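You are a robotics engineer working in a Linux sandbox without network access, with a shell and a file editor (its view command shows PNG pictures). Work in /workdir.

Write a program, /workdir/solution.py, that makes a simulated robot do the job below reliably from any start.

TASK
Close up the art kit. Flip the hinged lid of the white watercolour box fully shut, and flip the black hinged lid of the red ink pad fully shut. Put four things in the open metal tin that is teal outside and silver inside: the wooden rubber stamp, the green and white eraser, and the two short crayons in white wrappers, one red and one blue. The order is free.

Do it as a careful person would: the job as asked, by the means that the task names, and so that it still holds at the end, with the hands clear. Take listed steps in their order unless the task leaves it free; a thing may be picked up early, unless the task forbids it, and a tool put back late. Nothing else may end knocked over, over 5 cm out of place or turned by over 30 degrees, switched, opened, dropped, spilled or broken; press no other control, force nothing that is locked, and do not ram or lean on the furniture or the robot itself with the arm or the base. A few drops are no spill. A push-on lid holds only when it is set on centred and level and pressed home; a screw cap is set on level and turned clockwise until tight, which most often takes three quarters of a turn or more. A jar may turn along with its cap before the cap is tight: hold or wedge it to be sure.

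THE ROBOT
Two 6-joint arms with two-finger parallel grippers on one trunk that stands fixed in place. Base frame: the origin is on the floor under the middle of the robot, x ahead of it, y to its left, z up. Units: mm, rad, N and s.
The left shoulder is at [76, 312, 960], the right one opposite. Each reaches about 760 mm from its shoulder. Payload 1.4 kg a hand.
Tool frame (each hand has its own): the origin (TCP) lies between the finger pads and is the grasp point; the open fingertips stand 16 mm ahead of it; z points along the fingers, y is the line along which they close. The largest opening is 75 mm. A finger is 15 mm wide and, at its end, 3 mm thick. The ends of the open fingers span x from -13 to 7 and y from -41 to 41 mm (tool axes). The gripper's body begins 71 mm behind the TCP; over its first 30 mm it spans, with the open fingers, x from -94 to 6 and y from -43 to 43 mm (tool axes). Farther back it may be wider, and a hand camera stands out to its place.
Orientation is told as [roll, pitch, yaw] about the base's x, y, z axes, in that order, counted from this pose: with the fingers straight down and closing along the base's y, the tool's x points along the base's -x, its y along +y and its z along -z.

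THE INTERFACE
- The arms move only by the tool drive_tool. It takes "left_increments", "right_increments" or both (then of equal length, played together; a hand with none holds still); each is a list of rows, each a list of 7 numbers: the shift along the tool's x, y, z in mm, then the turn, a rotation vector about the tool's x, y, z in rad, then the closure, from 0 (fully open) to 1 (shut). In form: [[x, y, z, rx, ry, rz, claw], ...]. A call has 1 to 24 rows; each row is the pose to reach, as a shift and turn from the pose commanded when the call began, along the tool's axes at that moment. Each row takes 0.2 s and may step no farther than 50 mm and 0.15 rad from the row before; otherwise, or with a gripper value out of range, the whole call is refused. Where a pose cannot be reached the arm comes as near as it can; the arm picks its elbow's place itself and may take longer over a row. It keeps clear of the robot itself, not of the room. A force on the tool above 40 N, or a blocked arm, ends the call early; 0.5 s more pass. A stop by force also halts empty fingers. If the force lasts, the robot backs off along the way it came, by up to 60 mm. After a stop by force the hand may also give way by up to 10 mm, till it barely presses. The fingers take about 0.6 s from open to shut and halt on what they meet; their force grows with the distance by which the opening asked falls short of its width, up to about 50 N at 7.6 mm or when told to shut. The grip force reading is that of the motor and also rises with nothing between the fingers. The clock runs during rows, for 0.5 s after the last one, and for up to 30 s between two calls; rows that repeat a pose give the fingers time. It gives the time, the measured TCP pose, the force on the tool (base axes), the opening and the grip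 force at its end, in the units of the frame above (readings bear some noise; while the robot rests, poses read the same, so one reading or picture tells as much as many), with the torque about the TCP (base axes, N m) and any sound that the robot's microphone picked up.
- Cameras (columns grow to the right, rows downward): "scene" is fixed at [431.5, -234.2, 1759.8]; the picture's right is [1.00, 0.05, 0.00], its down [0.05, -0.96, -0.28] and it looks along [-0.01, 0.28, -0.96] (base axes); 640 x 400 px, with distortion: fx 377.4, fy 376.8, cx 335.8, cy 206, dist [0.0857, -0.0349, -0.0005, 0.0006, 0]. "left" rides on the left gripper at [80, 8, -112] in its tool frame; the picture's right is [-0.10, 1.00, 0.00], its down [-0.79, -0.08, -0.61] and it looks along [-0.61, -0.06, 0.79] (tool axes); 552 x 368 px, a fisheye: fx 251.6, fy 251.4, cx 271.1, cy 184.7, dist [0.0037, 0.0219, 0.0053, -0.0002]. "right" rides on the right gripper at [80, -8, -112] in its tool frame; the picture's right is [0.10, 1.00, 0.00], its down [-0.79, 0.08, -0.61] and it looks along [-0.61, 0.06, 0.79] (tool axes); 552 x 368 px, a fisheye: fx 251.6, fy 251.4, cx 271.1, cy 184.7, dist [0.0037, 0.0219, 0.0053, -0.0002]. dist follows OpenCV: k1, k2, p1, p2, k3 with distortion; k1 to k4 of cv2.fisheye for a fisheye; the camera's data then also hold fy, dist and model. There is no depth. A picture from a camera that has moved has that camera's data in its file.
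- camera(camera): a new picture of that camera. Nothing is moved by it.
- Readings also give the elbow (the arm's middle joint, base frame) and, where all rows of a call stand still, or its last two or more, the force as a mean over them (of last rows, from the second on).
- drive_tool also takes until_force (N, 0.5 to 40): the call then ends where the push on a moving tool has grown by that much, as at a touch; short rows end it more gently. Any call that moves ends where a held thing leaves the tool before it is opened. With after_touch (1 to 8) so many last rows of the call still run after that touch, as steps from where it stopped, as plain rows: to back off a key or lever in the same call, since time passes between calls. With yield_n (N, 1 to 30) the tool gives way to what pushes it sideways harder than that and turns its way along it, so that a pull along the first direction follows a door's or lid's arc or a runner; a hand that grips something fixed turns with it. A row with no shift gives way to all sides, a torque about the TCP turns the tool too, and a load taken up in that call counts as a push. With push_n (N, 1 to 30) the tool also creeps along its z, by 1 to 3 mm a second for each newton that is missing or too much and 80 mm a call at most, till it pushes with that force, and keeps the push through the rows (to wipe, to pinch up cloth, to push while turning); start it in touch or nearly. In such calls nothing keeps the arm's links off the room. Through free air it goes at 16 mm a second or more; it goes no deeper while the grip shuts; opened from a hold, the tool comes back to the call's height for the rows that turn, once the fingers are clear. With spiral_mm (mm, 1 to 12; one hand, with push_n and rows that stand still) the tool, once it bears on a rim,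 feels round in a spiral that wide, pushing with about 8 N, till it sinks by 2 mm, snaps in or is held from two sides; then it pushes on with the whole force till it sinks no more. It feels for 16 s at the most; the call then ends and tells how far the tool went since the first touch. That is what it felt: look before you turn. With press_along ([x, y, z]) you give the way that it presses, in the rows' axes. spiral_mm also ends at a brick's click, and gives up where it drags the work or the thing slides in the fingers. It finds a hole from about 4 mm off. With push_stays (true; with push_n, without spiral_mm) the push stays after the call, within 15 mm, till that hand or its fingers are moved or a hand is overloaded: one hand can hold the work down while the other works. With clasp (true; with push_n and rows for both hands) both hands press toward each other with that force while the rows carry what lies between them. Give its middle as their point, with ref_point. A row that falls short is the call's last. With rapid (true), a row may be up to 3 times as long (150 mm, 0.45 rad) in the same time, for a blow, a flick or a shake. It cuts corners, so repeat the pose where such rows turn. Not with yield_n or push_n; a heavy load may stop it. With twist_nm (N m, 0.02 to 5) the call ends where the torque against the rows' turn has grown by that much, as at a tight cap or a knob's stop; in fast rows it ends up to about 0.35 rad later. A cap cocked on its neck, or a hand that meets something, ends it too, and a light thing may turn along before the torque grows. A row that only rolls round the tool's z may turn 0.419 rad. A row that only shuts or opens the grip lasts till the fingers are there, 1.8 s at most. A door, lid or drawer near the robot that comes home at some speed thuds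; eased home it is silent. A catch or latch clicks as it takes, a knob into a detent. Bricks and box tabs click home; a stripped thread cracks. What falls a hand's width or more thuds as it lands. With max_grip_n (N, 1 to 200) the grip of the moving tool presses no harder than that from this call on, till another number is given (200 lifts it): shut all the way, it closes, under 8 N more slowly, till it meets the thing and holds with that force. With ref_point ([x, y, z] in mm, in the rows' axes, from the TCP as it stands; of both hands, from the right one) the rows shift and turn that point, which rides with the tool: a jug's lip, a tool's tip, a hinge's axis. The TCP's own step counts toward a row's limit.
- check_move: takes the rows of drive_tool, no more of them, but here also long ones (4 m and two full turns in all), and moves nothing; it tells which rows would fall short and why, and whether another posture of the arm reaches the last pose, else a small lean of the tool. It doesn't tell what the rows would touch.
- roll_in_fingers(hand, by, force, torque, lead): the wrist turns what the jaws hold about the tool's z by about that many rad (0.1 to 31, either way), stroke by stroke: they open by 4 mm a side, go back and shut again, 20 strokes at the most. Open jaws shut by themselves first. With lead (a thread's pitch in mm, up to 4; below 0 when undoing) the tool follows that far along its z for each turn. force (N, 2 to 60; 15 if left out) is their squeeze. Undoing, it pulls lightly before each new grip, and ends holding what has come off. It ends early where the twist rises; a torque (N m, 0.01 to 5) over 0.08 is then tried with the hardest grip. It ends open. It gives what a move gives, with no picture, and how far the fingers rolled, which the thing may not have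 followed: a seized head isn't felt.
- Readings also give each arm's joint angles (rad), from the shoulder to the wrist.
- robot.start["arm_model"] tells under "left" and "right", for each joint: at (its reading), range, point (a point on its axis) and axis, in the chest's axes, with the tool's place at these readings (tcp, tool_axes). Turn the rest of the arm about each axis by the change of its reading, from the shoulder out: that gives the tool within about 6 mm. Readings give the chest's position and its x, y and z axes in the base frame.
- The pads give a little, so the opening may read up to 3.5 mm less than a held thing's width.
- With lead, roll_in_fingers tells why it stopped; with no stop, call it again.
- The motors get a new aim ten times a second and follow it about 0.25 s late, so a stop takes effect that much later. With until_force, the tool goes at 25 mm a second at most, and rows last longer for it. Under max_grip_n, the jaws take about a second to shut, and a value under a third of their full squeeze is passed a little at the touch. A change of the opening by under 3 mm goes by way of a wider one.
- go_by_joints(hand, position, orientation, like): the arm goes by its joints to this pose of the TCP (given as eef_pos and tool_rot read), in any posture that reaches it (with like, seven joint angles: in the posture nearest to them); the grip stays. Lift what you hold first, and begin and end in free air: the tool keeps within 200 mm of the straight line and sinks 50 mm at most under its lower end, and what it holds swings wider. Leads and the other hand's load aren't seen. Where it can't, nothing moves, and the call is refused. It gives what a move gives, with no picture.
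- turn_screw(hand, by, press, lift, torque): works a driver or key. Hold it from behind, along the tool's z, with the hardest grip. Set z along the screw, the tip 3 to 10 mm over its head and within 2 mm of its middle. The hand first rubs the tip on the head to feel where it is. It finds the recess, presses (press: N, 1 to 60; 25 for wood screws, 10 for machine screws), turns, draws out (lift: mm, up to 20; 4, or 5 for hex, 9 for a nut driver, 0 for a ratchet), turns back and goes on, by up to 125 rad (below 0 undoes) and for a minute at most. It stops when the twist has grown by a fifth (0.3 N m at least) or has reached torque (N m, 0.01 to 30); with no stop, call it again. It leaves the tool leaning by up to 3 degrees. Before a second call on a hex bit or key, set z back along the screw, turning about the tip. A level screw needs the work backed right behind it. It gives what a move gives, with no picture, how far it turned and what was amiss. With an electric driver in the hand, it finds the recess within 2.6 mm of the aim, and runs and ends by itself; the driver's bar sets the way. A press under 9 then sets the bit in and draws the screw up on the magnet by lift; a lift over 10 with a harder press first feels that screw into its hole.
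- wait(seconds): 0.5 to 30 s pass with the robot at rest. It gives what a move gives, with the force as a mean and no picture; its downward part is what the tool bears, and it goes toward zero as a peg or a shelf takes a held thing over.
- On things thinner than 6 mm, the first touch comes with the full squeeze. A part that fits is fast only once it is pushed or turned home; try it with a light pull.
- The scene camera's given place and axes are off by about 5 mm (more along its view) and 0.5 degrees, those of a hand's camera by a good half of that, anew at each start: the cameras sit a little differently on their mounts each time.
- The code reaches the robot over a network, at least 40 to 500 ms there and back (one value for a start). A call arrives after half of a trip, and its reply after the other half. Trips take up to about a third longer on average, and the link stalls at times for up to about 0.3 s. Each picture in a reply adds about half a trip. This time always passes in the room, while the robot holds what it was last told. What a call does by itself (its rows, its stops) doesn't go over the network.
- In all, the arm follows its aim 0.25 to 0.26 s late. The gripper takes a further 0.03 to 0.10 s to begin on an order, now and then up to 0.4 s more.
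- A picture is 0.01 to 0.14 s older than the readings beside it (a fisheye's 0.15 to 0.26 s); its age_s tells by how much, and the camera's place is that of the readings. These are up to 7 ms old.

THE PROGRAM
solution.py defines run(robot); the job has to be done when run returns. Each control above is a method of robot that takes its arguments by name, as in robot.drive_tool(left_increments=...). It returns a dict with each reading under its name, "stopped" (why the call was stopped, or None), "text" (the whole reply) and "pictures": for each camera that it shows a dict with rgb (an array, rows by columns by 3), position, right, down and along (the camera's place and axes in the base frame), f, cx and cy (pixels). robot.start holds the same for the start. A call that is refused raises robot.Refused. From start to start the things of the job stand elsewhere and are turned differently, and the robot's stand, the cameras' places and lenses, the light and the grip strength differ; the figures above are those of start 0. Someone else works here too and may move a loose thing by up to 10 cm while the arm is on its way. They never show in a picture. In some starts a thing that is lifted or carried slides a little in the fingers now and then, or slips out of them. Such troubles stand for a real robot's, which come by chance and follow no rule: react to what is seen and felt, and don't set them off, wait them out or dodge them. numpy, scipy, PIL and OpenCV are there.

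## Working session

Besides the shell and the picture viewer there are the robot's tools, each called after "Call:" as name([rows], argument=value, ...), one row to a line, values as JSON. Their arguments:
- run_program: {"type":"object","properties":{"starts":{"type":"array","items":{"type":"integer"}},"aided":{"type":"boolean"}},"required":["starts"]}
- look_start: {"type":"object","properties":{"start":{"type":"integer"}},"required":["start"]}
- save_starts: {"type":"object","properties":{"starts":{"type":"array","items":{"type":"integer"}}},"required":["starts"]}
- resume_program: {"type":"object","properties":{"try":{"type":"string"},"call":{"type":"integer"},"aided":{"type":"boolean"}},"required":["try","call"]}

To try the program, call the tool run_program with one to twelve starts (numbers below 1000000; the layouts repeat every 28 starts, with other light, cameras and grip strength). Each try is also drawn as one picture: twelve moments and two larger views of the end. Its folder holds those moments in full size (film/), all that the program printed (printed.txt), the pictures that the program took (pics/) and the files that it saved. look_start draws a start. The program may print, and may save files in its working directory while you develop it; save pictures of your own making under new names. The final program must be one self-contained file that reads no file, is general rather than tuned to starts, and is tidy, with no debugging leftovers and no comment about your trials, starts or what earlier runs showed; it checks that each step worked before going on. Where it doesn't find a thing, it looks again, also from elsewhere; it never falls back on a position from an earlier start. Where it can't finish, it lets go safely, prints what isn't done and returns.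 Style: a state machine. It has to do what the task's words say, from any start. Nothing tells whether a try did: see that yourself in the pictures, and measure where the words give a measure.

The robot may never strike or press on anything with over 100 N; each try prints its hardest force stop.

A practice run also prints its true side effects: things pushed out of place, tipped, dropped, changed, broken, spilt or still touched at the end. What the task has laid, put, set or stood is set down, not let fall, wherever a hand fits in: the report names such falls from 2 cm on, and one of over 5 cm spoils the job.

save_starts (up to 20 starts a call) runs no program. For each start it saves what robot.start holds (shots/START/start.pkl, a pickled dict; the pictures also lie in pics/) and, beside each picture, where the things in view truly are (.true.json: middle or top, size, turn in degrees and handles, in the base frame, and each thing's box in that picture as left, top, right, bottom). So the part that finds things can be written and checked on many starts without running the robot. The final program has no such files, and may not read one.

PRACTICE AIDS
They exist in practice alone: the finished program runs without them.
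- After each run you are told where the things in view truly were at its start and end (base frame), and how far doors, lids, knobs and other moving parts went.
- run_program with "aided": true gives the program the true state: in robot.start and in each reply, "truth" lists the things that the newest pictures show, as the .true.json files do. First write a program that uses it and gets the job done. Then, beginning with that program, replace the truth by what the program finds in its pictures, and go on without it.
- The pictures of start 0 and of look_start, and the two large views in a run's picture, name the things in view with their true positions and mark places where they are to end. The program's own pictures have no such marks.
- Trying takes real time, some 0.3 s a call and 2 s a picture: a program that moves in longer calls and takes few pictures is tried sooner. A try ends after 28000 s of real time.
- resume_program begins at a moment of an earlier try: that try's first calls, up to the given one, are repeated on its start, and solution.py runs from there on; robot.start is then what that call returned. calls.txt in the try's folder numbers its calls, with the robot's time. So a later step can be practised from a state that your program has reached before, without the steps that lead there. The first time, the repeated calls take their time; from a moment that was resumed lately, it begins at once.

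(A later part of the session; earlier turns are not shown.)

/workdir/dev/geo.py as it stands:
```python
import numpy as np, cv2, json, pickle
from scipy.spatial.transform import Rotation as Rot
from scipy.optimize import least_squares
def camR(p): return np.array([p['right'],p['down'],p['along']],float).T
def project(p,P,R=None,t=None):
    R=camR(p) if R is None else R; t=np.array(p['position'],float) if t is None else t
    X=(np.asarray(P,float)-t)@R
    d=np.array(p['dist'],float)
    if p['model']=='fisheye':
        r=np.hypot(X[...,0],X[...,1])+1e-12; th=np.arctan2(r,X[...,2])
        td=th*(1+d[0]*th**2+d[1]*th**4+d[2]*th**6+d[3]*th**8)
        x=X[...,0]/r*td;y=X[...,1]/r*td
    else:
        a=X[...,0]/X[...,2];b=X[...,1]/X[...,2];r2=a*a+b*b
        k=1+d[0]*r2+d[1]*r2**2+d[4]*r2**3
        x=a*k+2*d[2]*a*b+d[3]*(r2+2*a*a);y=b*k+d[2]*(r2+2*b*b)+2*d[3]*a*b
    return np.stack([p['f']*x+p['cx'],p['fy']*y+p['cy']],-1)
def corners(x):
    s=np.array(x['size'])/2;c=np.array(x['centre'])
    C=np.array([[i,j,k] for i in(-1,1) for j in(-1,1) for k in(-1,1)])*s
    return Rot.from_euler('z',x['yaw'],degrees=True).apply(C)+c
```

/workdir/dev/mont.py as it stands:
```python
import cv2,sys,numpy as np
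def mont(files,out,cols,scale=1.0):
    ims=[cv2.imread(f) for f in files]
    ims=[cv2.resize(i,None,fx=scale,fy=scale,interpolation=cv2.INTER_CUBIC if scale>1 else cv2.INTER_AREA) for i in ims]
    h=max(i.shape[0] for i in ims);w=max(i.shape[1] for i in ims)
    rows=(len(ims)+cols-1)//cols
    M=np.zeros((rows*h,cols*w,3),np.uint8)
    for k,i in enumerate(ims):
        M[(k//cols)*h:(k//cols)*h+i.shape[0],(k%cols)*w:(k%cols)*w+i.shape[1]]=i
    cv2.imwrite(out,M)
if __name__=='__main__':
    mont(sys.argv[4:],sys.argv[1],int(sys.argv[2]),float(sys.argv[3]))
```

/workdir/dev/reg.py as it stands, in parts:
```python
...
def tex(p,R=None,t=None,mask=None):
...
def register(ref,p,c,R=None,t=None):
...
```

Call:
run_program(starts=[0], aided=true)

```text
start 0: the program ran to its end; ended at 69 s after 71 calls; force stops 0; side effects: none; picture: runs/007_start0/film.png
truly, at the start (base frame, mm): paint box lid middle [579.0, 320.0, 792.0], turned to 95.0 degrees (shut 0.0, open 180.0); ink pad lid middle [580.0, -208.0, 793.0], turned to 100.1 degrees (shut 0.0, open 180.0); rubber stamp middle [401.0, 211.0, 784.0], turned -70.0 degrees; tin top [471.0, 34.0, 754.0], turned 85.0 degrees; eraser middle [587.0, -163.0, 756.0], turned 82.0 degrees; crayon middle [464.0, 340.0, 754.0], turned -74.0 degrees; crayon middle [417.0, -234.0, 754.0], turned 51.0 degrees; pencil tin middle [471.0, 34.0, 778.0], turned 85.0 degrees; box of watercolours middle [536.0, 320.0, 756.0], turned -90.0 degrees; ink pad middle [580.0, -256.0, 756.0], turned 0.0 degrees
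truly, at the end (base frame, mm): paint box lid middle [544.0, 320.0, 764.0], turned to -0.0 degrees (shut 0.0, open 180.0); ink pad lid middle [586.0, -278.0, 764.0], turned to -0.0 degrees (shut 0.0, open 180.0); rubber stamp middle [401.0, 211.0, 784.0], turned -70.0 degrees; tin top [471.0, 34.0, 754.0], turned 85.0 degrees; eraser middle [587.0, -163.0, 756.0], turned 82.0 degrees; crayon middle [464.0, 340.0, 754.0], turned -74.0 degrees; crayon middle [417.0, -234.0, 754.0], turned 51.0 degrees
truly, parts that move: paint box lid turns from 0 (shut) to 180 (open) degrees: 95 at the start, 0 to 95 on the way, -0 at the end; ink pad lid turns from 0 (shut) to 180 (open) degrees: 100.1 at the start, -0 to 100.1 on the way, -0 at the end; swatch book cover turns from 0 (shut) to 185 (open) degrees: -0 at the start, -0 to -0 on the way, -0 at the end
 -235.0, 795.0]), (None, [582.0, -266.0, 756.0])] []
right [580, -240, 803] [ 577.9 -238.6  797.1] [9.8, 3.2, -1.1] [(69.7, [580.0, -242.0, 794.0]), (None, [583.0, -271.0, 756.0])] []
right [580, -248, 803] [ 578.5 -245.8  796.6] [7.3, 2.7, -0.7] [(61.9, [581.0, -250.0, 793.0]), (None, [583.0, -274.0, 756.0])] []
right [580, -256, 803] [ 578.6 -253.8  796.1] [10.8, 2.2, -2.2] [(51.7, [581.0, -257.0, 791.0]), (None, [583.0, -275.0, 756.0])] []
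right [580, -264, 803] [ 578.2 -261.9  795.7] [11.2, 1.6, -0.9] [(42.5, [582.0, -262.0, 787.0]), (None, [583.0, -276.0, 756.0])] []
right [580, -272, 803] [ 578.  -270.3  795.2] [7.2, 1.1, -0.8] [(37.4, [582.0, -267.0, 785.0]), (None, [583.0, -278.0, 756.0])] []
right [580, -280, 803] [ 577.2 -277.6  794.9] [6.6, 0.8, -0.6] [(32.2, [582.0, -270.0, 783.0]), (None, [583.0, -279.0, 756.0])] []
right [580, -288, 803] [ 577.6 -285.1  795.1] [5.9, 0.9, -1.3] [(28.2, [582.0, -272.0, 781.0]), (None, [583.0, -279.0, 756.0])] []
right [580, -278, 790] [ 578.  -280.9  787.3] [4.7, -0.5, -0.2] [(20.1, [582.0, -275.0, 776.0]), (None, [583.0, -279.0, 756.0])] []
right [580, -278, 782] [ 580.2 -280.7  785.6] [1.5, -1.0, 0.9] [(18.0, [583.0, -275.0, 775.0]), (None, [583.0, -279.0, 756.0])] []
right [580, -278, 778] [ 582.1 -280.5  785.3] [1.7, -0.4, 1.5] [(18.0, [583.0, -275.0, 775.0]), (None, [583.0, -279.0, 756.0])] []
right [580, -278, 774] [ 582.2 -280.6  782.7] [0.9, 0.0, 2.2] [(15.1, [583.0, -276.0, 774.0]), (None, [583.0, -279.0, 756.0])] []
right [580, -278, 770] [ 582.6 -280.3  779.2] [-0.6, -1.3, 1.2] [(10.2, [583.0, -277.0, 771.0]), (None, [583.0, -278.0, 756.0])] []
right [580, -278, 766] [ 582.9 -280.5  774.8] [-0.1, -0.8, 1.6] [(4.3, [583.0, -278.0, 767.0]), (None, [583.0, -278.0, 756.0])] []
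right [580, -278, 762] [ 582.8 -280.5  771.5] [2.2, -0.5, 3.0] [(-0.0, [583.0, -278.0, 764.0]), (None, [583.0, -278.0, 756.0])] ['heard: thud']
right [580, -278, 758] [ 583.6 -280.4  771.3] [1.7, -1.1, 4.1] [(-0.0, [584.0, -278.0, 764.0]), (None, [584.0, -278.0, 756.0])] []
right [580, -278, 754] [ 585.9 -280.2  771.1] [1.5, -1.1, 5.8] [(-0.0, [586.0, -278.0, 764.0]), (None, [586.0, -278.0, 756.0])] []
right [580, -278, 850] [ 577.6 -280.3  843.1] [2.2, -0.1, -2.0] [(-0.0, [586.0, -278.0, 764.0]), (None, [586.0, -278.0, 756.0])] []
right [560, -258, 900] [ 558.8 -260.3  891.3] [5.3, -0.5, -0.3] [(-0.0, [586.0, -278.0, 764.0]), (None, [586.0, -278.0, 756.0])] []
right [200, -480, 1000] [ 195.8 -482.3  995.8] [-0.5, 2.2, -3.8] [] []
```

```bash
cd /workdir; d=$(ls -d runs/* | tail -1); cat $d/printed.txt; python3 dev/mont.py dev/m1.png 4 0.8 $(ls $d/pics/*.png | grep -v 000_)
```

```text
right [200, -480, 1000] [ 197.3 -481.4  996. ] [0.0, 2.3, -2.6] [] []
left [450, 350, 900] [448.8 352.3 904.2] [-4.5, 0.2, 0.7] [] []
left [620, 320, 870] [618.7 322.  868.9] [-13.9, -0.2, -1.9] [] []
left [620, 320, 800] [622.6 321.5 807.1] [-6.2, -0.4, 1.1] [(95.0, [579.0, 320.0, 792.0]), (None, [536.0, 320.0, 756.0])] []
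left [605, 320, 803] [600.5 320.4 792.2] [11.6, 0.4, -1.3] [(86.3, [573.0, 320.0, 793.0]), (None, [536.0, 320.0, 756.0])] []
left [597, 320, 803] [594.8 319.8 796.6] [8.2, 0.6, -0.2] [(83.9, [572.0, 320.0, 793.0]), (None, [536.0, 320.0, 756.0])] []
left [589, 320, 803] [588.1 320.  795.9] [8.3, 0.0, -0.3] [(78.3, [569.0, 320.0, 793.0]), (None, [536.0, 320.0, 756.0])] []
left [581, 320, 803] [579.3 319.7 795.7] [6.4, -0.1, -1.0] [(71.3, [564.0, 320.0, 792.0]), (None, [536.0, 320.0, 756.0])] []
left [573, 320, 803] [572.1 319.3 796.5] [8.6, 0.5, -2.1] [(64.2, [560.0, 320.0, 791.0]), (None, [536.0, 320.0, 756.0])] []
left [565, 320, 803] [565.8 319.7 798.1] [7.4, 0.0, -0.9] [(56.0, [556.0, 320.0, 790.0]), (None, [536.0, 320.0, 756.0])] []
left [557, 320, 803] [556.2 318.9 796.9] [-0.9, -0.2, -0.5] [(44.1, [549.0, 320.0, 786.0]), (None, [536.0, 320.0, 756.0])] []
left [549, 320, 803] [547.9 318.8 797.5] [7.7, 0.0, -0.5] [(37.2, [545.0, 320.0, 784.0]), (None, [535.0, 320.0, 756.0])] []
left [541, 320, 803] [539.  319.2 797.5] [6.0, 0.1, -1.1] [(31.1, [543.0, 320.0, 781.0]), (None, [535.0, 320.0, 756.0])] []
left [533, 320, 803] [531.4 318.6 797.7] [5.7, -0.7, -0.8] [(27.1, [541.0, 320.0, 779.0]), (None, [535.0, 320.0, 756.0])] []
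left [525, 320, 803] [522.4 318.6 798.1] [6.6, -0.9, -0.7] [(23.6, [540.0, 320.0, 777.0]), (None, [535.0, 320.0, 756.0])] []
left [517, 320, 803] [514.3 318.8 799.3] [4.3, -0.1, -1.4] [(22.4, [540.0, 320.0, 777.0]), (None, [535.0, 320.0, 756.0])] []
left [509, 320, 803] [506.  318.2 799.3] [5.2, -1.2, -1.4] [(22.4, [540.0, 320.0, 777.0]), (None, [535.0, 320.0, 756.0])] []
left [501, 320, 803] [497.8 317.7 799.1] [6.0, 0.0, -1.6] [(22.4, [540.0, 320.0, 777.0]), (None, [535.0, 320.0, 756.0])] []
left [515, 320, 790] [510.1 318.5 792.5] [-5.9, -0.6, 2.2] [(20.6, [540.0, 320.0, 776.0]), (None, [536.0, 320.0, 756.0])] []
left [515, 320, 782] [510.9 318.7 784.2] [-2.5, -0.5, 0.8] [(11.8, [540.0, 320.0, 771.0]), (None, [538.0, 320.0, 756.0])] []
left [515, 320, 778] [512.9 318.5 782.2] [-1.9, -0.4, 3.1] [(9.5, [540.0, 320.0, 770.0]), (None, [539.0, 320.0, 756.0])] []
left [515, 320, 774] [513.7 318.9 778.6] [-3.4, -0.9, 1.9] [(5.6, [540.0, 320.0, 768.0]), (None, [539.0, 320.0, 756.0])] []
left [515, 320, 770] [514.8 319.  775.1] [-0.5, 0.2, 1.6] [(2.2, [539.0, 320.0, 766.0]), (None, [539.0, 320.0, 756.0])] []
left [515, 320, 766] [516.9 318.7 772.6] [0.0, -0.4, 2.5] [(0.0, [539.0, 320.0, 764.0]), (None, [539.0, 320.0, 756.0])] ['heard: thud']
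left [515, 320, 762] [518.  318.7 772.1] [-1.2, -0.9, 4.2] [(-0.0, [540.0, 320.0, 764.0]), (None, [540.0, 320.0, 756.0])] []
left [515, 320, 758] [521.4 319.  772.3] [0.1, -0.2, 4.9] [(-0.0, [544.0, 320.0, 764.0]), (None, [544.0, 320.0, 756.0])] []
left [515, 320, 754] [522.  319.4 771.8] [-3.5, -1.4, 6.9] [(-0.0, [544.0, 320.0, 764.0]), (None, [544.0, 320.0, 756.0])] []
left [515, 320, 850] [514.1 319.2 846.2] [0.6, 0.5, -2.2] [(-0.0, [544.0, 320.0, 764.0]), (None, [544.0, 320.0, 756.0])] []
left [520, 320, 900] [517.1 318.3 894.2] [-0.3, -0.1, -2.5] [(-0.0, [544.0, 320.0, 764.0]), (None, [544.0, 320.0, 756.0])] []
left [200, 480, 1000] [197.4 480.5 995.2] [2.6, 0.9, -0.9] [] []
right [450, -250, 900] [ 450.2 -250.   898.3] [-6.1, -2.4, -1.5] [] []
right [580, -160, 870] [ 582.  -160.1  873.4] [-12.1, -5.3, -2.9] [] []
right [580, -160, 800] [ 583.4 -159.2  805. ] [5.6, 1.5, 1.4] [(100.1, [580.0, -208.0, 793.0]), (None, [580.0, -256.0, 756.0])] []
right [580, -176, 803] [ 579.7 -171.7  796.9] [11.8, 3.9, -0.1] [(100.1, [580.0, -208.0, 793.0]), (None, [580.0, -256.0, 756.0])] []
right [580, -184, 803] [ 579.1 -182.4  794.8] [12.5, 4.4, -1.4] [(100.1, [580.0, -208.0, 793.0]), (None, [580.0, -256.0, 756.0])] []
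right [580, -192, 803] [ 578.3 -190.2  794.8] [7.8, 2.3, -0.3] [(98.6, [580.0, -209.0, 793.0]), (None, [580.0, -257.0, 756.0])] []
right [580, -200, 803] [ 578.9 -198.1  795.9] [6.7, 2.9, -1.2] [(93.0, [580.0, -213.0, 794.0]), (None, [580.0, -257.0, 756.0])] []
right [580, -208, 803] [ 578.4 -206.   796.6] [7.3, 2.3, -1.2] [(86.8, [580.0, -218.0, 795.0]), (None, [580.0, -258.0, 756.0])] []
right [580, -216, 803] [ 577.4 -214.8  796.7] [9.3, 2.8, -1.2] [(80.1, [580.0, -222.0, 795.0]), (None, [580.0, -258.0, 756.0])] []
right [580, -224, 803] [ 576.9 -222.7  797.4] [6.4, 2.4, -0.7] [(75.3, [580.0, -228.0, 795.0]), (None, [580.0, -260.0, 756.0])] []
right [580, -232, 803] [ 577.5 -230.4  796.8] [6.1, 0.7, -0.5] [(72.3, [580.0, -235.0, 795.0]), (None, [582.0, -266.0, 756.0])] []
right [580, -240, 803] [ 577.9 -238.6  797.1] [9.8, 3.2, -1.1] [(69.7, [580.0, -242.0, 794.0]), (None, [583.0, -271.0, 756.0])] []
right [580, -248, 803] [ 578.5 -245.8  796.6] [7.3, 2.7, -0.7] [(61.9, [581.0, -250.0, 793.0]), (None, [583.0, -274.0, 756.0])] []
right [580, -256, 803] [ 578.6 -253.8  796.1] [10.8, 2.2, -2.2] [(51.7, [581.0, -257.0, 791.0]), (None, [583.0, -275.0, 756.0])] []
right [580, -264, 803] [ 578.2 -261.9  795.7] [11.2, 1.6, -0.9] [(42.5, [582.0, -262.0, 787.0]), (None, [583.0, -276.0, 756.0])] []
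right [580, -272, 803] [ 578.  -270.3  795.2] [7.2, 1.1, -0.8] [(37.4, [582.0, -267.0, 785.0]), (None, [583.0, -278.0, 756.0])] []
right [580, -280, 803] [ 577.2 -277.6  794.9] [6.6, 0.8, -0.6] [(32.2, [582.0, -270.0, 783.0]), (None, [583.0, -279.0, 756.0])] []
right [580, -288, 803] [ 577.6 -285.1  795.1] [5.9, 0.9, -1.3] [(28.2, [582.0, -272.0, 781.0]), (None, [583.0, -279.0, 756.0])] []
right [580, -278, 790] [ 578.  -280.9  787.3] [4.7, -0.5, -0.2] [(20.1, [582.0, -275.0, 776.0]), (None, [583.0, -279.0, 756.0])] []
right [580, -278, 782] [ 580.2 -280.7  785.6] [1.5, -1.0, 0.9] [(18.0, [583.0, -275.0, 775.0]), (None, [583.0, -279.0, 756.0])] []
right [580, -278, 778] [ 582.1 -280.5  785.3] [1.7, -0.4, 1.5] [(18.0, [583.0, -275.0, 775.0]), (None, [583.0, -279.0, 756.0])] []
right [580, -278, 774] [ 582.2 -280.6  782.7] [0.9, 0.0, 2.2] [(15.1, [583.0, -276.0, 774.0]), (None, [583.0, -279.0, 756.0])] []
right [580, -278, 770] [ 582.6 -280.3  779.2] [-0.6, -1.3, 1.2] [(10.2, [583.0, -277.0, 771.0]), (None, [583.0, -278.0, 756.0])] []
right [580, -278, 766] [ 582.9 -280.5  774.8] [-0.1, -0.8, 1.6] [(4.3, [583.0, -278.0, 767.0]), (None, [583.0, -278.0, 756.0])] []
right [580, -278, 762] [ 582.8 -280.5  771.5] [2.2, -0.5, 3.0] [(-0.0, [583.0, -278.0, 764.0]), (None, [583.0, -278.0, 756.0])] ['heard: thud']
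right [580, -278, 758] [ 583.6 -280.4  771.3] [1.7, -1.1, 4.1] [(-0.0, [584.0, -278.0, 764.0]), (None, [584.0, -278.0, 756.0])] []
right [580, -278, 754] [ 585.9 -280.2  771.1] [1.5, -1.1, 5.8] [(-0.0, [586.0, -278.0, 764.0]), (None, [586.0, -278.0, 756.0])] []
right [580, -278, 850] [ 577.6 -280.3  843.1] [2.2, -0.1, -2.0] [(-0.0, [586.0, -278.0, 764.0]), (None, [586.0, -278.0, 756.0])] []
right [560, -258, 900] [ 558.8 -260.3  891.3] [5.3, -0.5, -0.3] [(-0.0, [586.0, -278.0, 764.0]), (None, [586.0, -278.0, 756.0])] []
right [200, -480, 1000] [ 195.8 -482.3  995.8] [-0.5, 2.2, -3.8] [] []
```

View /workdir/dev/m1.png

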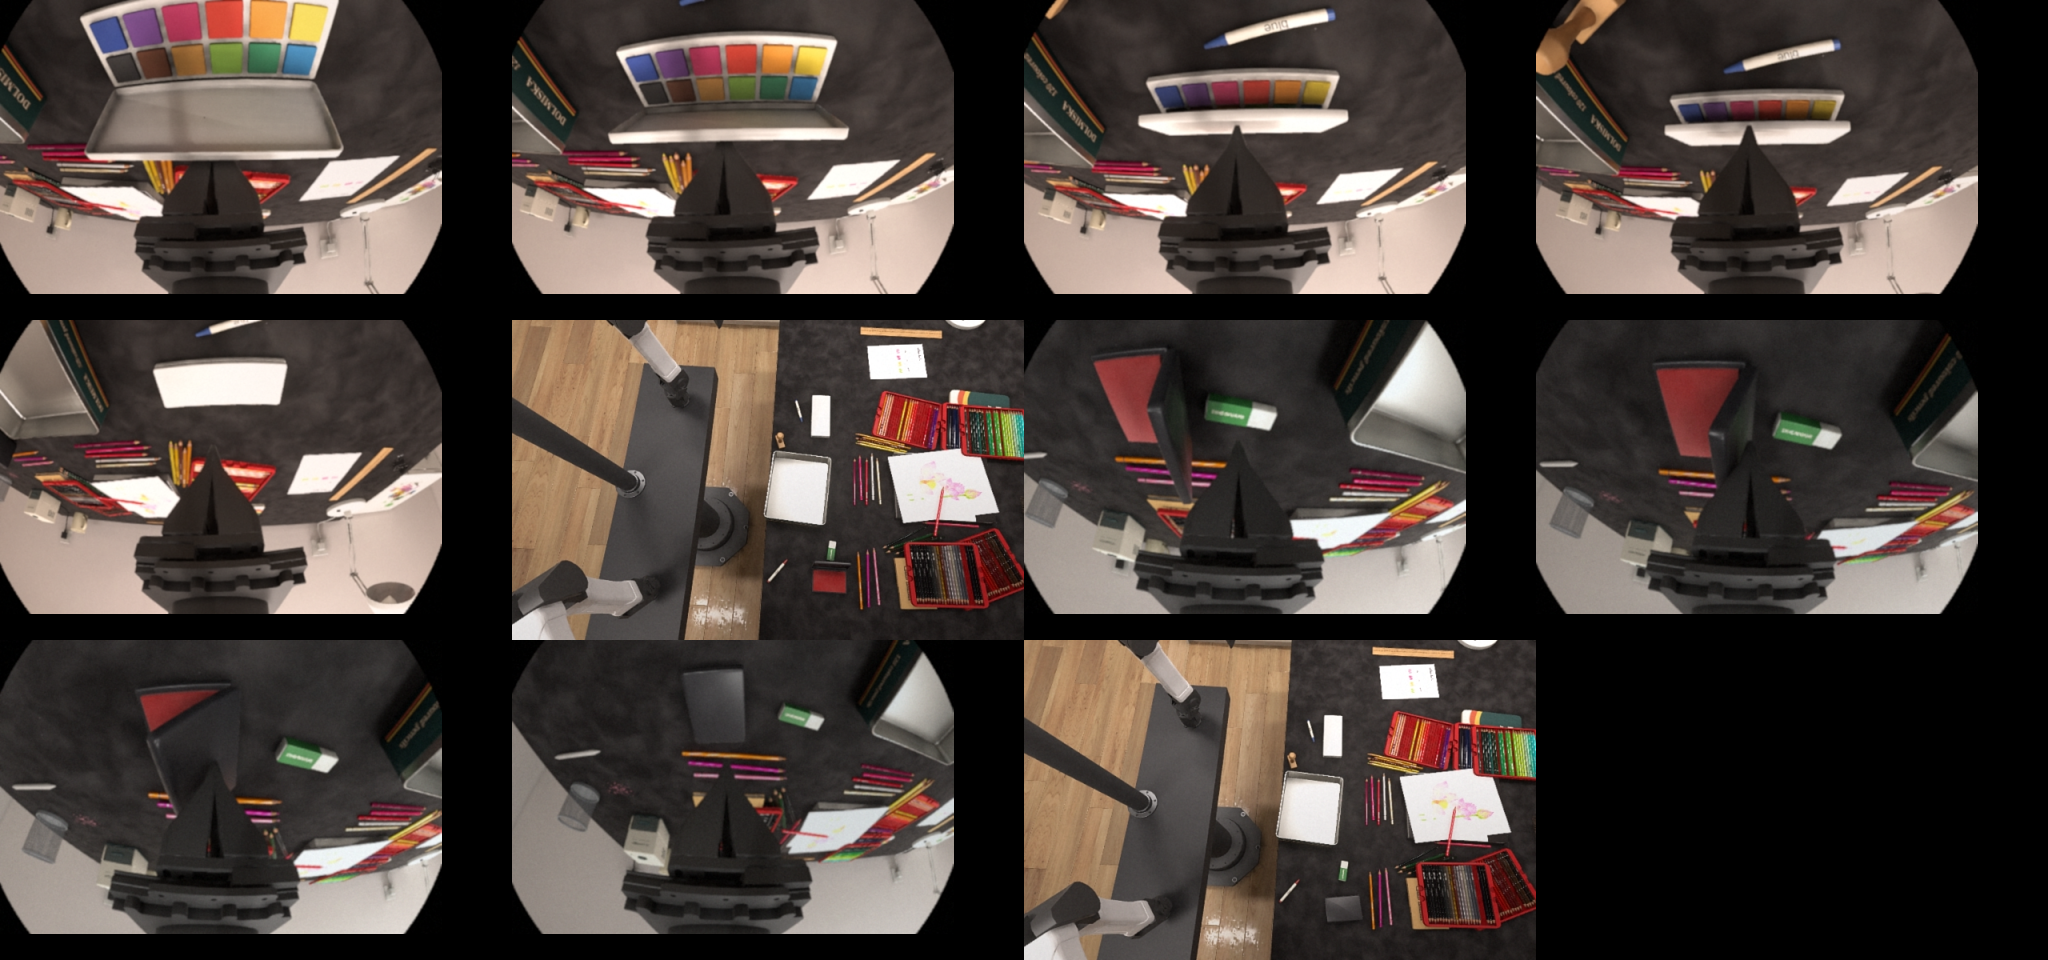

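```bash
cd /workdir; cat > dev/t10.py <<'E'
import sys; sys.path.insert(0,'dev')
from reg import *
L=pickle.load(open('runs/003_start0/log.pkl','rb'))
ref=tex(L[0][1]['pictures']['scene'])[:2]
Q=[r['pictures']['right'] for t,r in L if 'right' in r['pictures']]
P=[r['pictures']['left'] for t,r in L if 'left' in r['pictures']]
def crop(p,c,cen,yaw,z=None,half=60,vert=False,Z=4):
    R,t,*_=register(ref,p,c)
    a,b=np.meshgrid(np.arange(-half,half,half/240),np.arange(-half,half,half/240))
    e1=np.array([np.cos(np.radians(yaw)),np.sin(np.radians(yaw)),0]);e2=np.array([0,0,-1.]) if vert else np.cross([0,0,-1],e1)
    u=project(p,np.array(cen)+a[...,None]*e1+b[...,None]*e2,R,t).astype(np.float32)
    im=cv2.remap(p['rgb'][...,::-1].copy(),u[...,0],u[...,1],cv2.INTER_CUBIC)
    im=(255*(im/255.)**.8).astype(np.uint8)
    for g in np.arange(-half//10*10,half,10):
        k=int((g+half)*240/half);cv2.line(im,(k,0),(k,12 if g else 30),(0,255,255),1);cv2.line(im,(0,k),(12 if g else 30,k),(0,255,255),1)
    return im
o=np.array([2,2,0])
ims=[crop(Q[1],'right',o+[417,-234,754],51),crop(P[8],'left',o+[464,340,754],-74),crop(Q[11],'right',o+[587,-163,762],82),crop(Q[8],'right',o+[580,-256,762],0,half=80),
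 crop(P[8],'left',o+[536,320,762],-90,half=100),crop(P[1],'left',o+[401,211,768],-70),crop(P[0],'left',o+[401,211,784],-40,vert=True),crop(Q[12],'right',o+[471,34,806],85,half=140)]
cv2.imwrite('dev/m1.png',np.vstack([np.hstack(ims[:4]),np.hstack(ims[4:])]))
E
python3 dev/t10.py; python3 - <<'E'
import cv2,numpy as np
a=cv2.imread('/workdir/runs/004_start0/pics/028_right.png')[::-1,::-1]
b=cv2.imread('/workdir/shots/1/pics/000_right.png')[::-1,::-1]
c=cv2.imread('/workdir/shots/1/pics/000_left.png')[::-1,::-1]
z=lambda i:cv2.resize(i,(600,600),interpolation=cv2.INTER_CUBIC)
cv2.imwrite('/workdir/dev/m2.png',np.hstack([z(a[180:260,230:310]),z(b[165:235,0:70]),z(c[160:230,375:445])]))
E
```

```text
(no output)
```

View /workdir/dev/m1.png

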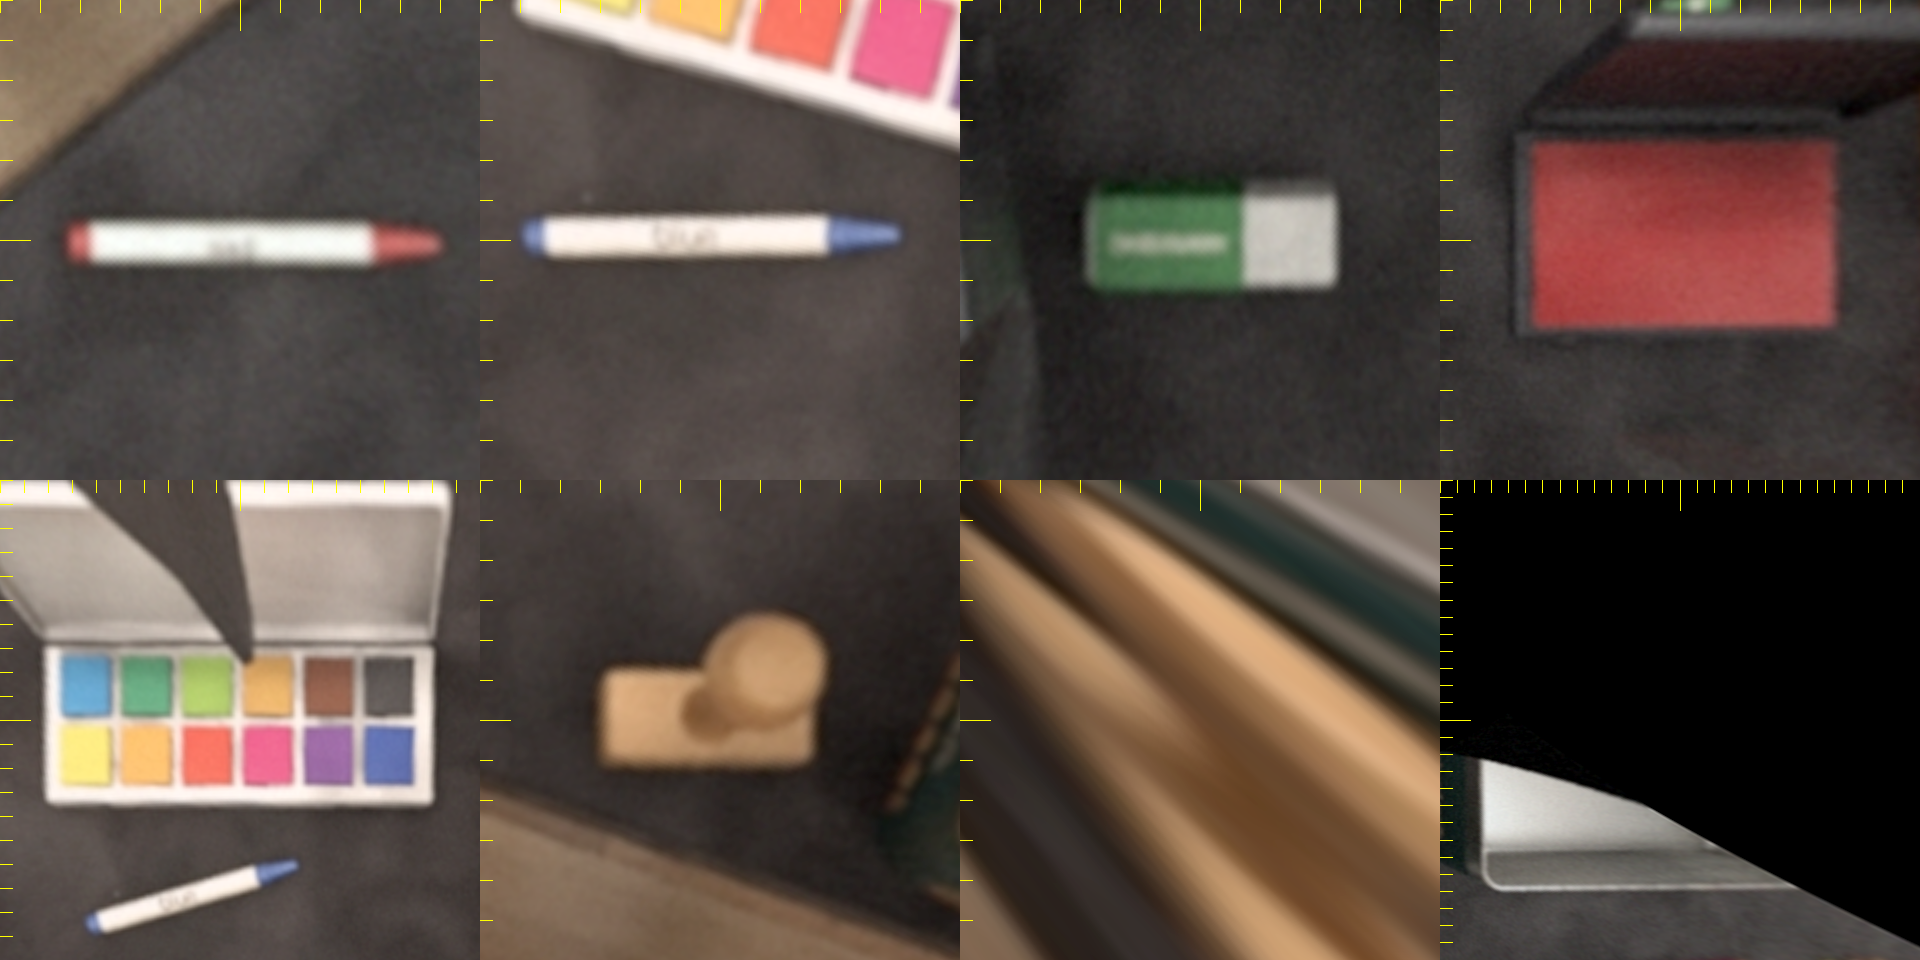

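View /workdir/dev/m2.png

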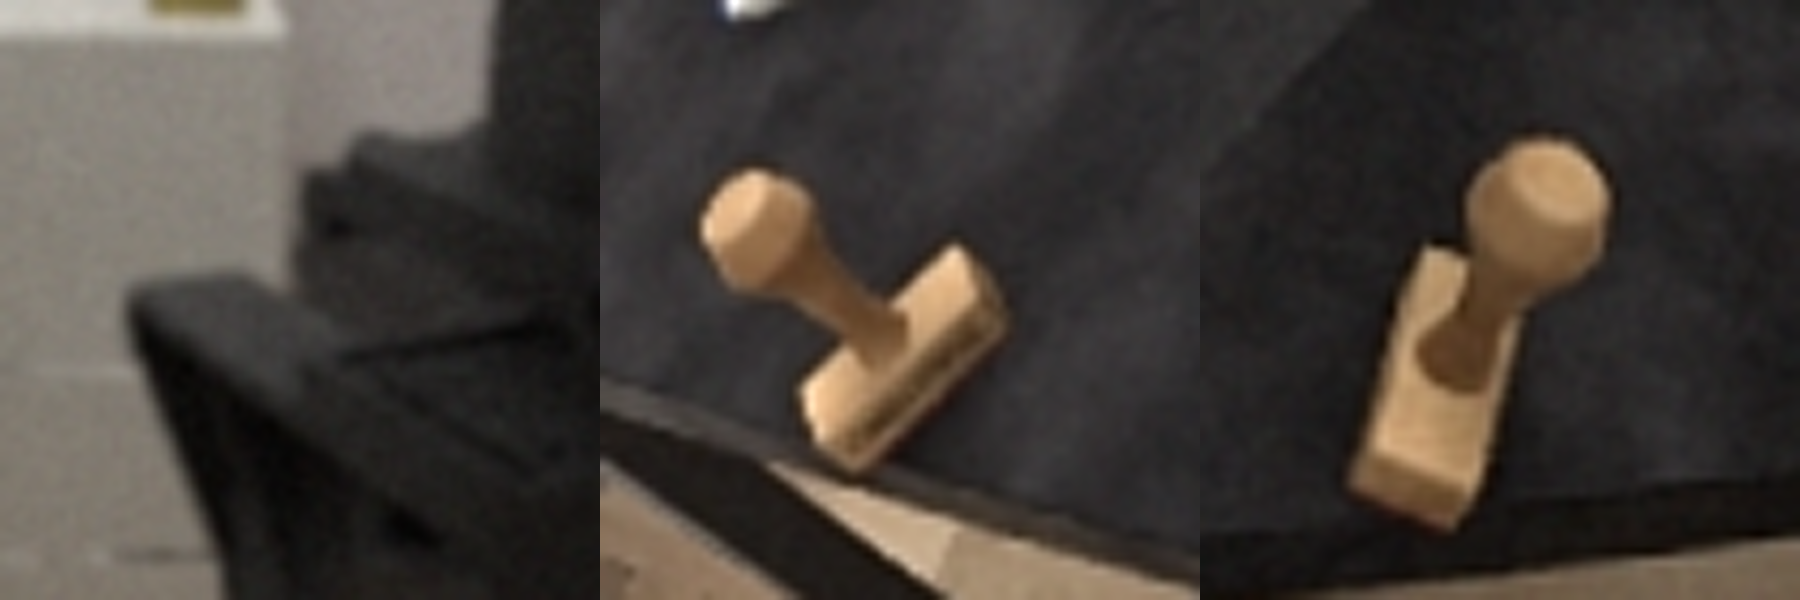

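```bash
cd /workdir; ls; ls dev runs; cat dev/geo.py dev/kin.py dev/reg.py
```

```text
dev
pics
runs
shots
solution.py
start0
dev:
exphead.py
geo.py
kin.py
m1.png
m2.png
m3.png
mont.py
reg.py
summ.py
t1.py
t10.py
t2.py
t3.py
t4.py
t5.py
t6.py
t7.py
t8.py
t9.py

runs:
003_start0
004_start0
005_start0
006_start1
006_start4
007_start0
import numpy as np, cv2, json, pickle
from scipy.spatial.transform import Rotation as Rot
from scipy.optimize import least_squares
def camR(p): return np.array([p['right'],p['down'],p['along']],float).T
def project(p,P,R=None,t=None):
    R=camR(p) if R is None else R; t=np.array(p['position'],float) if t is None else t
    X=(np.asarray(P,float)-t)@R
    d=np.array(p['dist'],float)
    if p['model']=='fisheye':
        r=np.hypot(X[...,0],X[...,1])+1e-12; th=np.arctan2(r,X[...,2])
        td=th*(1+d[0]*th**2+d[1]*th**4+d[2]*th**6+d[3]*th**8)
        x=X[...,0]/r*td;y=X[...,1]/r*td
    else:
        a=X[...,0]/X[...,2];b=X[...,1]/X[...,2];r2=a*a+b*b
        k=1+d[0]*r2+d[1]*r2**2+d[4]*r2**3
        x=a*k+2*d[2]*a*b+d[3]*(r2+2*a*a);y=b*k+d[2]*(r2+2*b*b)+2*d[3]*a*b
    return np.stack([p['f']*x+p['cx'],p['fy']*y+p['cy']],-1)
def corners(x):
    s=np.array(x['size'])/2;c=np.array(x['centre'])
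    C=np.array([[i,j,k] for i in(-1,1) for j in(-1,1) for k in(-1,1)])*s
    return Rot.from_euler('z',x['yaw'],degrees=True).apply(C)+c
import numpy as np
from scipy.spatial.transform import Rotation as Rot
R0=np.diag([-1.,1,-1])
def ori(pitch=0,yaw=0,roll=0): return Rot.from_euler('xyz',[roll,pitch,yaw],degrees=True).as_matrix()@R0
def pose(r,h): return np.array(r[h+'_eef_pos']), Rot.from_euler('xyz',r[h+'_tool_rot']).as_matrix()@R0
class Kin:
    def __init__(s,start,h):
        m=start['arm_model'][h];C=np.array(start['chest axes']).T;c=np.array(start['chest position'])
        k=[i for i,r in enumerate(m['range']) if r[1]>r[0]];s.k=k
        s.at=np.array(m['at'])[k];s.lim=np.array(m['range'])[k]
        s.pt=np.array(m['point'])[k]@C.T+c;s.ax=np.array(m['axis'])[k]@C.T;s.ax/=np.linalg.norm(s.ax,axis=1)[:,None]
        s.tcp=C@m['tcp']+c;s.R=C@np.array(m['tool_axes']).T
    def fk(s,q):
        R=np.eye(3);t=np.zeros(3);P=[];A=[]
        Rs=Rot.from_rotvec(s.ax*(q-s.at)[:,None]).as_matrix()
        for p,a,Rj in zip(s.pt,s.ax,Rs):
            P.append(R@p+t);A.append(R@a);t=t+R@(p-Rj@p);R=R@Rj
        return R@s.tcp+t,R@s.R,np.array(P),np.array(A)
    def ik(s,p,R,q=None,margin=.05):
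        q=s.at.copy() if q is None else q.copy()
        for _ in range(40):
            t,Rt,P,A=s.fk(q)
            e=np.r_[p-t,200*Rot.from_matrix(R@Rt.T).as_rotvec()]
            if np.linalg.norm(e)<.5: break
            J=np.r_[np.cross(A,t-P).T,200*A.T]
            dq=np.linalg.solve(J.T@J+100*np.eye(6),J.T@e)
            q=np.clip(q+dq/max(1,np.abs(dq).max()/.4),s.lim[:,0]+margin,s.lim[:,1]-margin)
        return q,np.linalg.norm(e)
import sys; sys.path.insert(0,'dev')
from geo import *
np.set_printoptions(precision=1,suppress=True,linewidth=200)
S=2.
xs=np.arange(260,900,S);ys=np.arange(-700,740,S)
G=np.stack([*np.meshgrid(xs,ys,indexing='ij'),np.full((len(xs),len(ys)),750.)],-1)
def tex(p,R=None,t=None,mask=None):
    u=project(p,G,R,t).astype(np.float32)
    rgb=cv2.GaussianBlur(p['rgb'].astype(np.float32),(0,0),.6)
    g=rgb.mean(2)
    lv=np.median(cv2.remap(g,u[...,0],u[...,1],cv2.INTER_LINEAR,borderValue=np.nan)[60:200][np.isfinite(cv2.remap(g,u[...,0],u[...,1],cv2.INTER_LINEAR,borderValue=np.nan)[60:200])])
    ok=((rgb.max(2)<2.0*lv)&(g>.35*lv)&(np.ptp(rgb,axis=2)<.45*g+4)).astype(np.uint8)
    if mask is not None: ok&=mask
    ok=cv2.erode(ok,np.ones((3,3)))
    m=(cv2.remap(ok.astype(np.float32),u[...,0],u[...,1],cv2.INTER_LINEAR)>.99).astype(np.float32)
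    g=np.log(cv2.remap(g,u[...,0],u[...,1],cv2.INTER_LINEAR)+4)
    b=lambda s:cv2.GaussianBlur(g*m,(0,0),s)/(cv2.GaussianBlur(m,(0,0),s)+1e-4)
    return np.tanh((b(1.2)-b(7))*m*10),m,u
def handmask(c):
    m=np.ones((368,552),np.uint8)
    P=np.array([[203,148],[105,265],[135,330],[185,368],[385,368],[425,320],[452,258],[338,138],[330,255],[215,255]])
    if c=='right': P=P*[-1,1]+[542,0]
    cv2.fillPoly(m,[P.astype(np.int32)],0); return cv2.erode(m,np.ones((9,9)))
def register(ref,p,c,R=None,t=None):
    A,mA=ref
    R=camR(p) if R is None else R; t=np.array(p['position']) if t is None else t
    for r,tol in((25,4),(6,2.),(3,1.5)):
        B,mB,u=tex(p,R,t,handmask(c)); h=13
        P=[];U=[]
        for i in range(h+r,len(xs)-h-r,9):
            for j in range(h+r,len(ys)-h-r,9):
                if mB[i-h:i+h+1,j-h:j+h+1].mean()<.6 or mA[i-h:i+h+1,j-h:j+h+1].mean()<.4: continue
                if np.linalg.norm(G[i,j,:2]-t[:2])>1.6*(t[2]-750): continue
                C=cv2.matchTemplate(A[i-h-r:i+h+r+1,j-h-r:j+h+r+1],B[i-h:i+h+1,j-h:j+h+1],cv2.TM_CCOEFF_NORMED)
                _,mx,_,(a,b)=cv2.minMaxLoc(C)
                if mx<.45 or min(a,b)==0 or max(a,b)==2*r: continue
                sub=lambda l,m,n:.5*(l-n)/(l-2*m+n-1e-9)
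                P.append(G[i,j]+S*np.array([b-r+sub(*C[b-1:b+2,a]),a-r+sub(*C[b,a-1:a+2]),0]));U.append(u[i,j])
        P=np.array(P);U=np.array(U)
        if len(P)<10: return None
        def res(v): return project(p,P,Rot.from_rotvec(v[:3]).as_matrix()@R,t+v[3:])-U
        sc=np.array([.06]*3+[15]*3)
        r0=res(np.zeros(6));J=np.stack([(res(np.eye(6)[k]*sc[k]*.01)-r0)*100 for k in range(6)],-1)
        rng=np.random.default_rng(0);best=None
        for _ in range(300):
            k=rng.choice(len(P),3,replace=False);Jk=J[k].reshape(-1,6)
            v=-np.linalg.solve(Jk.T@Jk+np.eye(6),Jk.T@r0[k].ravel())
            n=(np.linalg.norm(r0+J@v,axis=1)<tol).sum()
            if best is None or n>best[0]: best=(n,v)
        f=least_squares(lambda v:np.r_[res(v*sc).ravel(),v*.5],best[1],loss='cauchy',f_scale=tol/3)
        v=f.x*sc;e=np.linalg.norm(res(v),axis=1)
        R=Rot.from_rotvec(v[:3]).as_matrix()@R;t=t+v[3:]
    return R,t,(e<tol).sum(),len(e),np.median(e)
R0=np.diag([-1.,1,-1])
def pose(r,h): return np.array(r[h+'_eef_pos']), Rot.from_euler('xyz',r[h+'_tool_rot']).as_matrix()@R0
def show(ref,p,c,rd):
    o=register(ref,p,c)
    if o is None: print('fail');return
    R,t,n,N,e=o; dR=R@camR(p).T
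    pt,Rt=pose(rd,c)
    tcp=t+dR@(pt-p['position'])
    print(c[0],pt,np.degrees(rd[c+'_tool_rot']),'| rot base',np.degrees(Rot.from_matrix(dR).as_rotvec()),'tool',Rt.T@np.degrees(Rot.from_matrix(dR).as_rotvec()),'tcp err',tcp-pt,n,N,round(e,2))
if __name__=='__main__':
    L=pickle.load(open('runs/003_start0/log.pkl','rb'))
    ref=tex(L[0][1]['pictures']['scene'])[:2]
    for tag,r in L:
        if 'left_eef_pos' in r: rd=r
        for c,p in r['pictures'].items():
            if c!='scene': show(ref,p,c,rd)
    for s in range(1,28):
        d=pickle.load(open(f'shots/{s}/start.pkl','rb'));ref=tex(d['pictures']['scene'])[:2]
        for c in('left','right'): print(s,end=' ');show(ref,d['pictures'][c],c,d)
```

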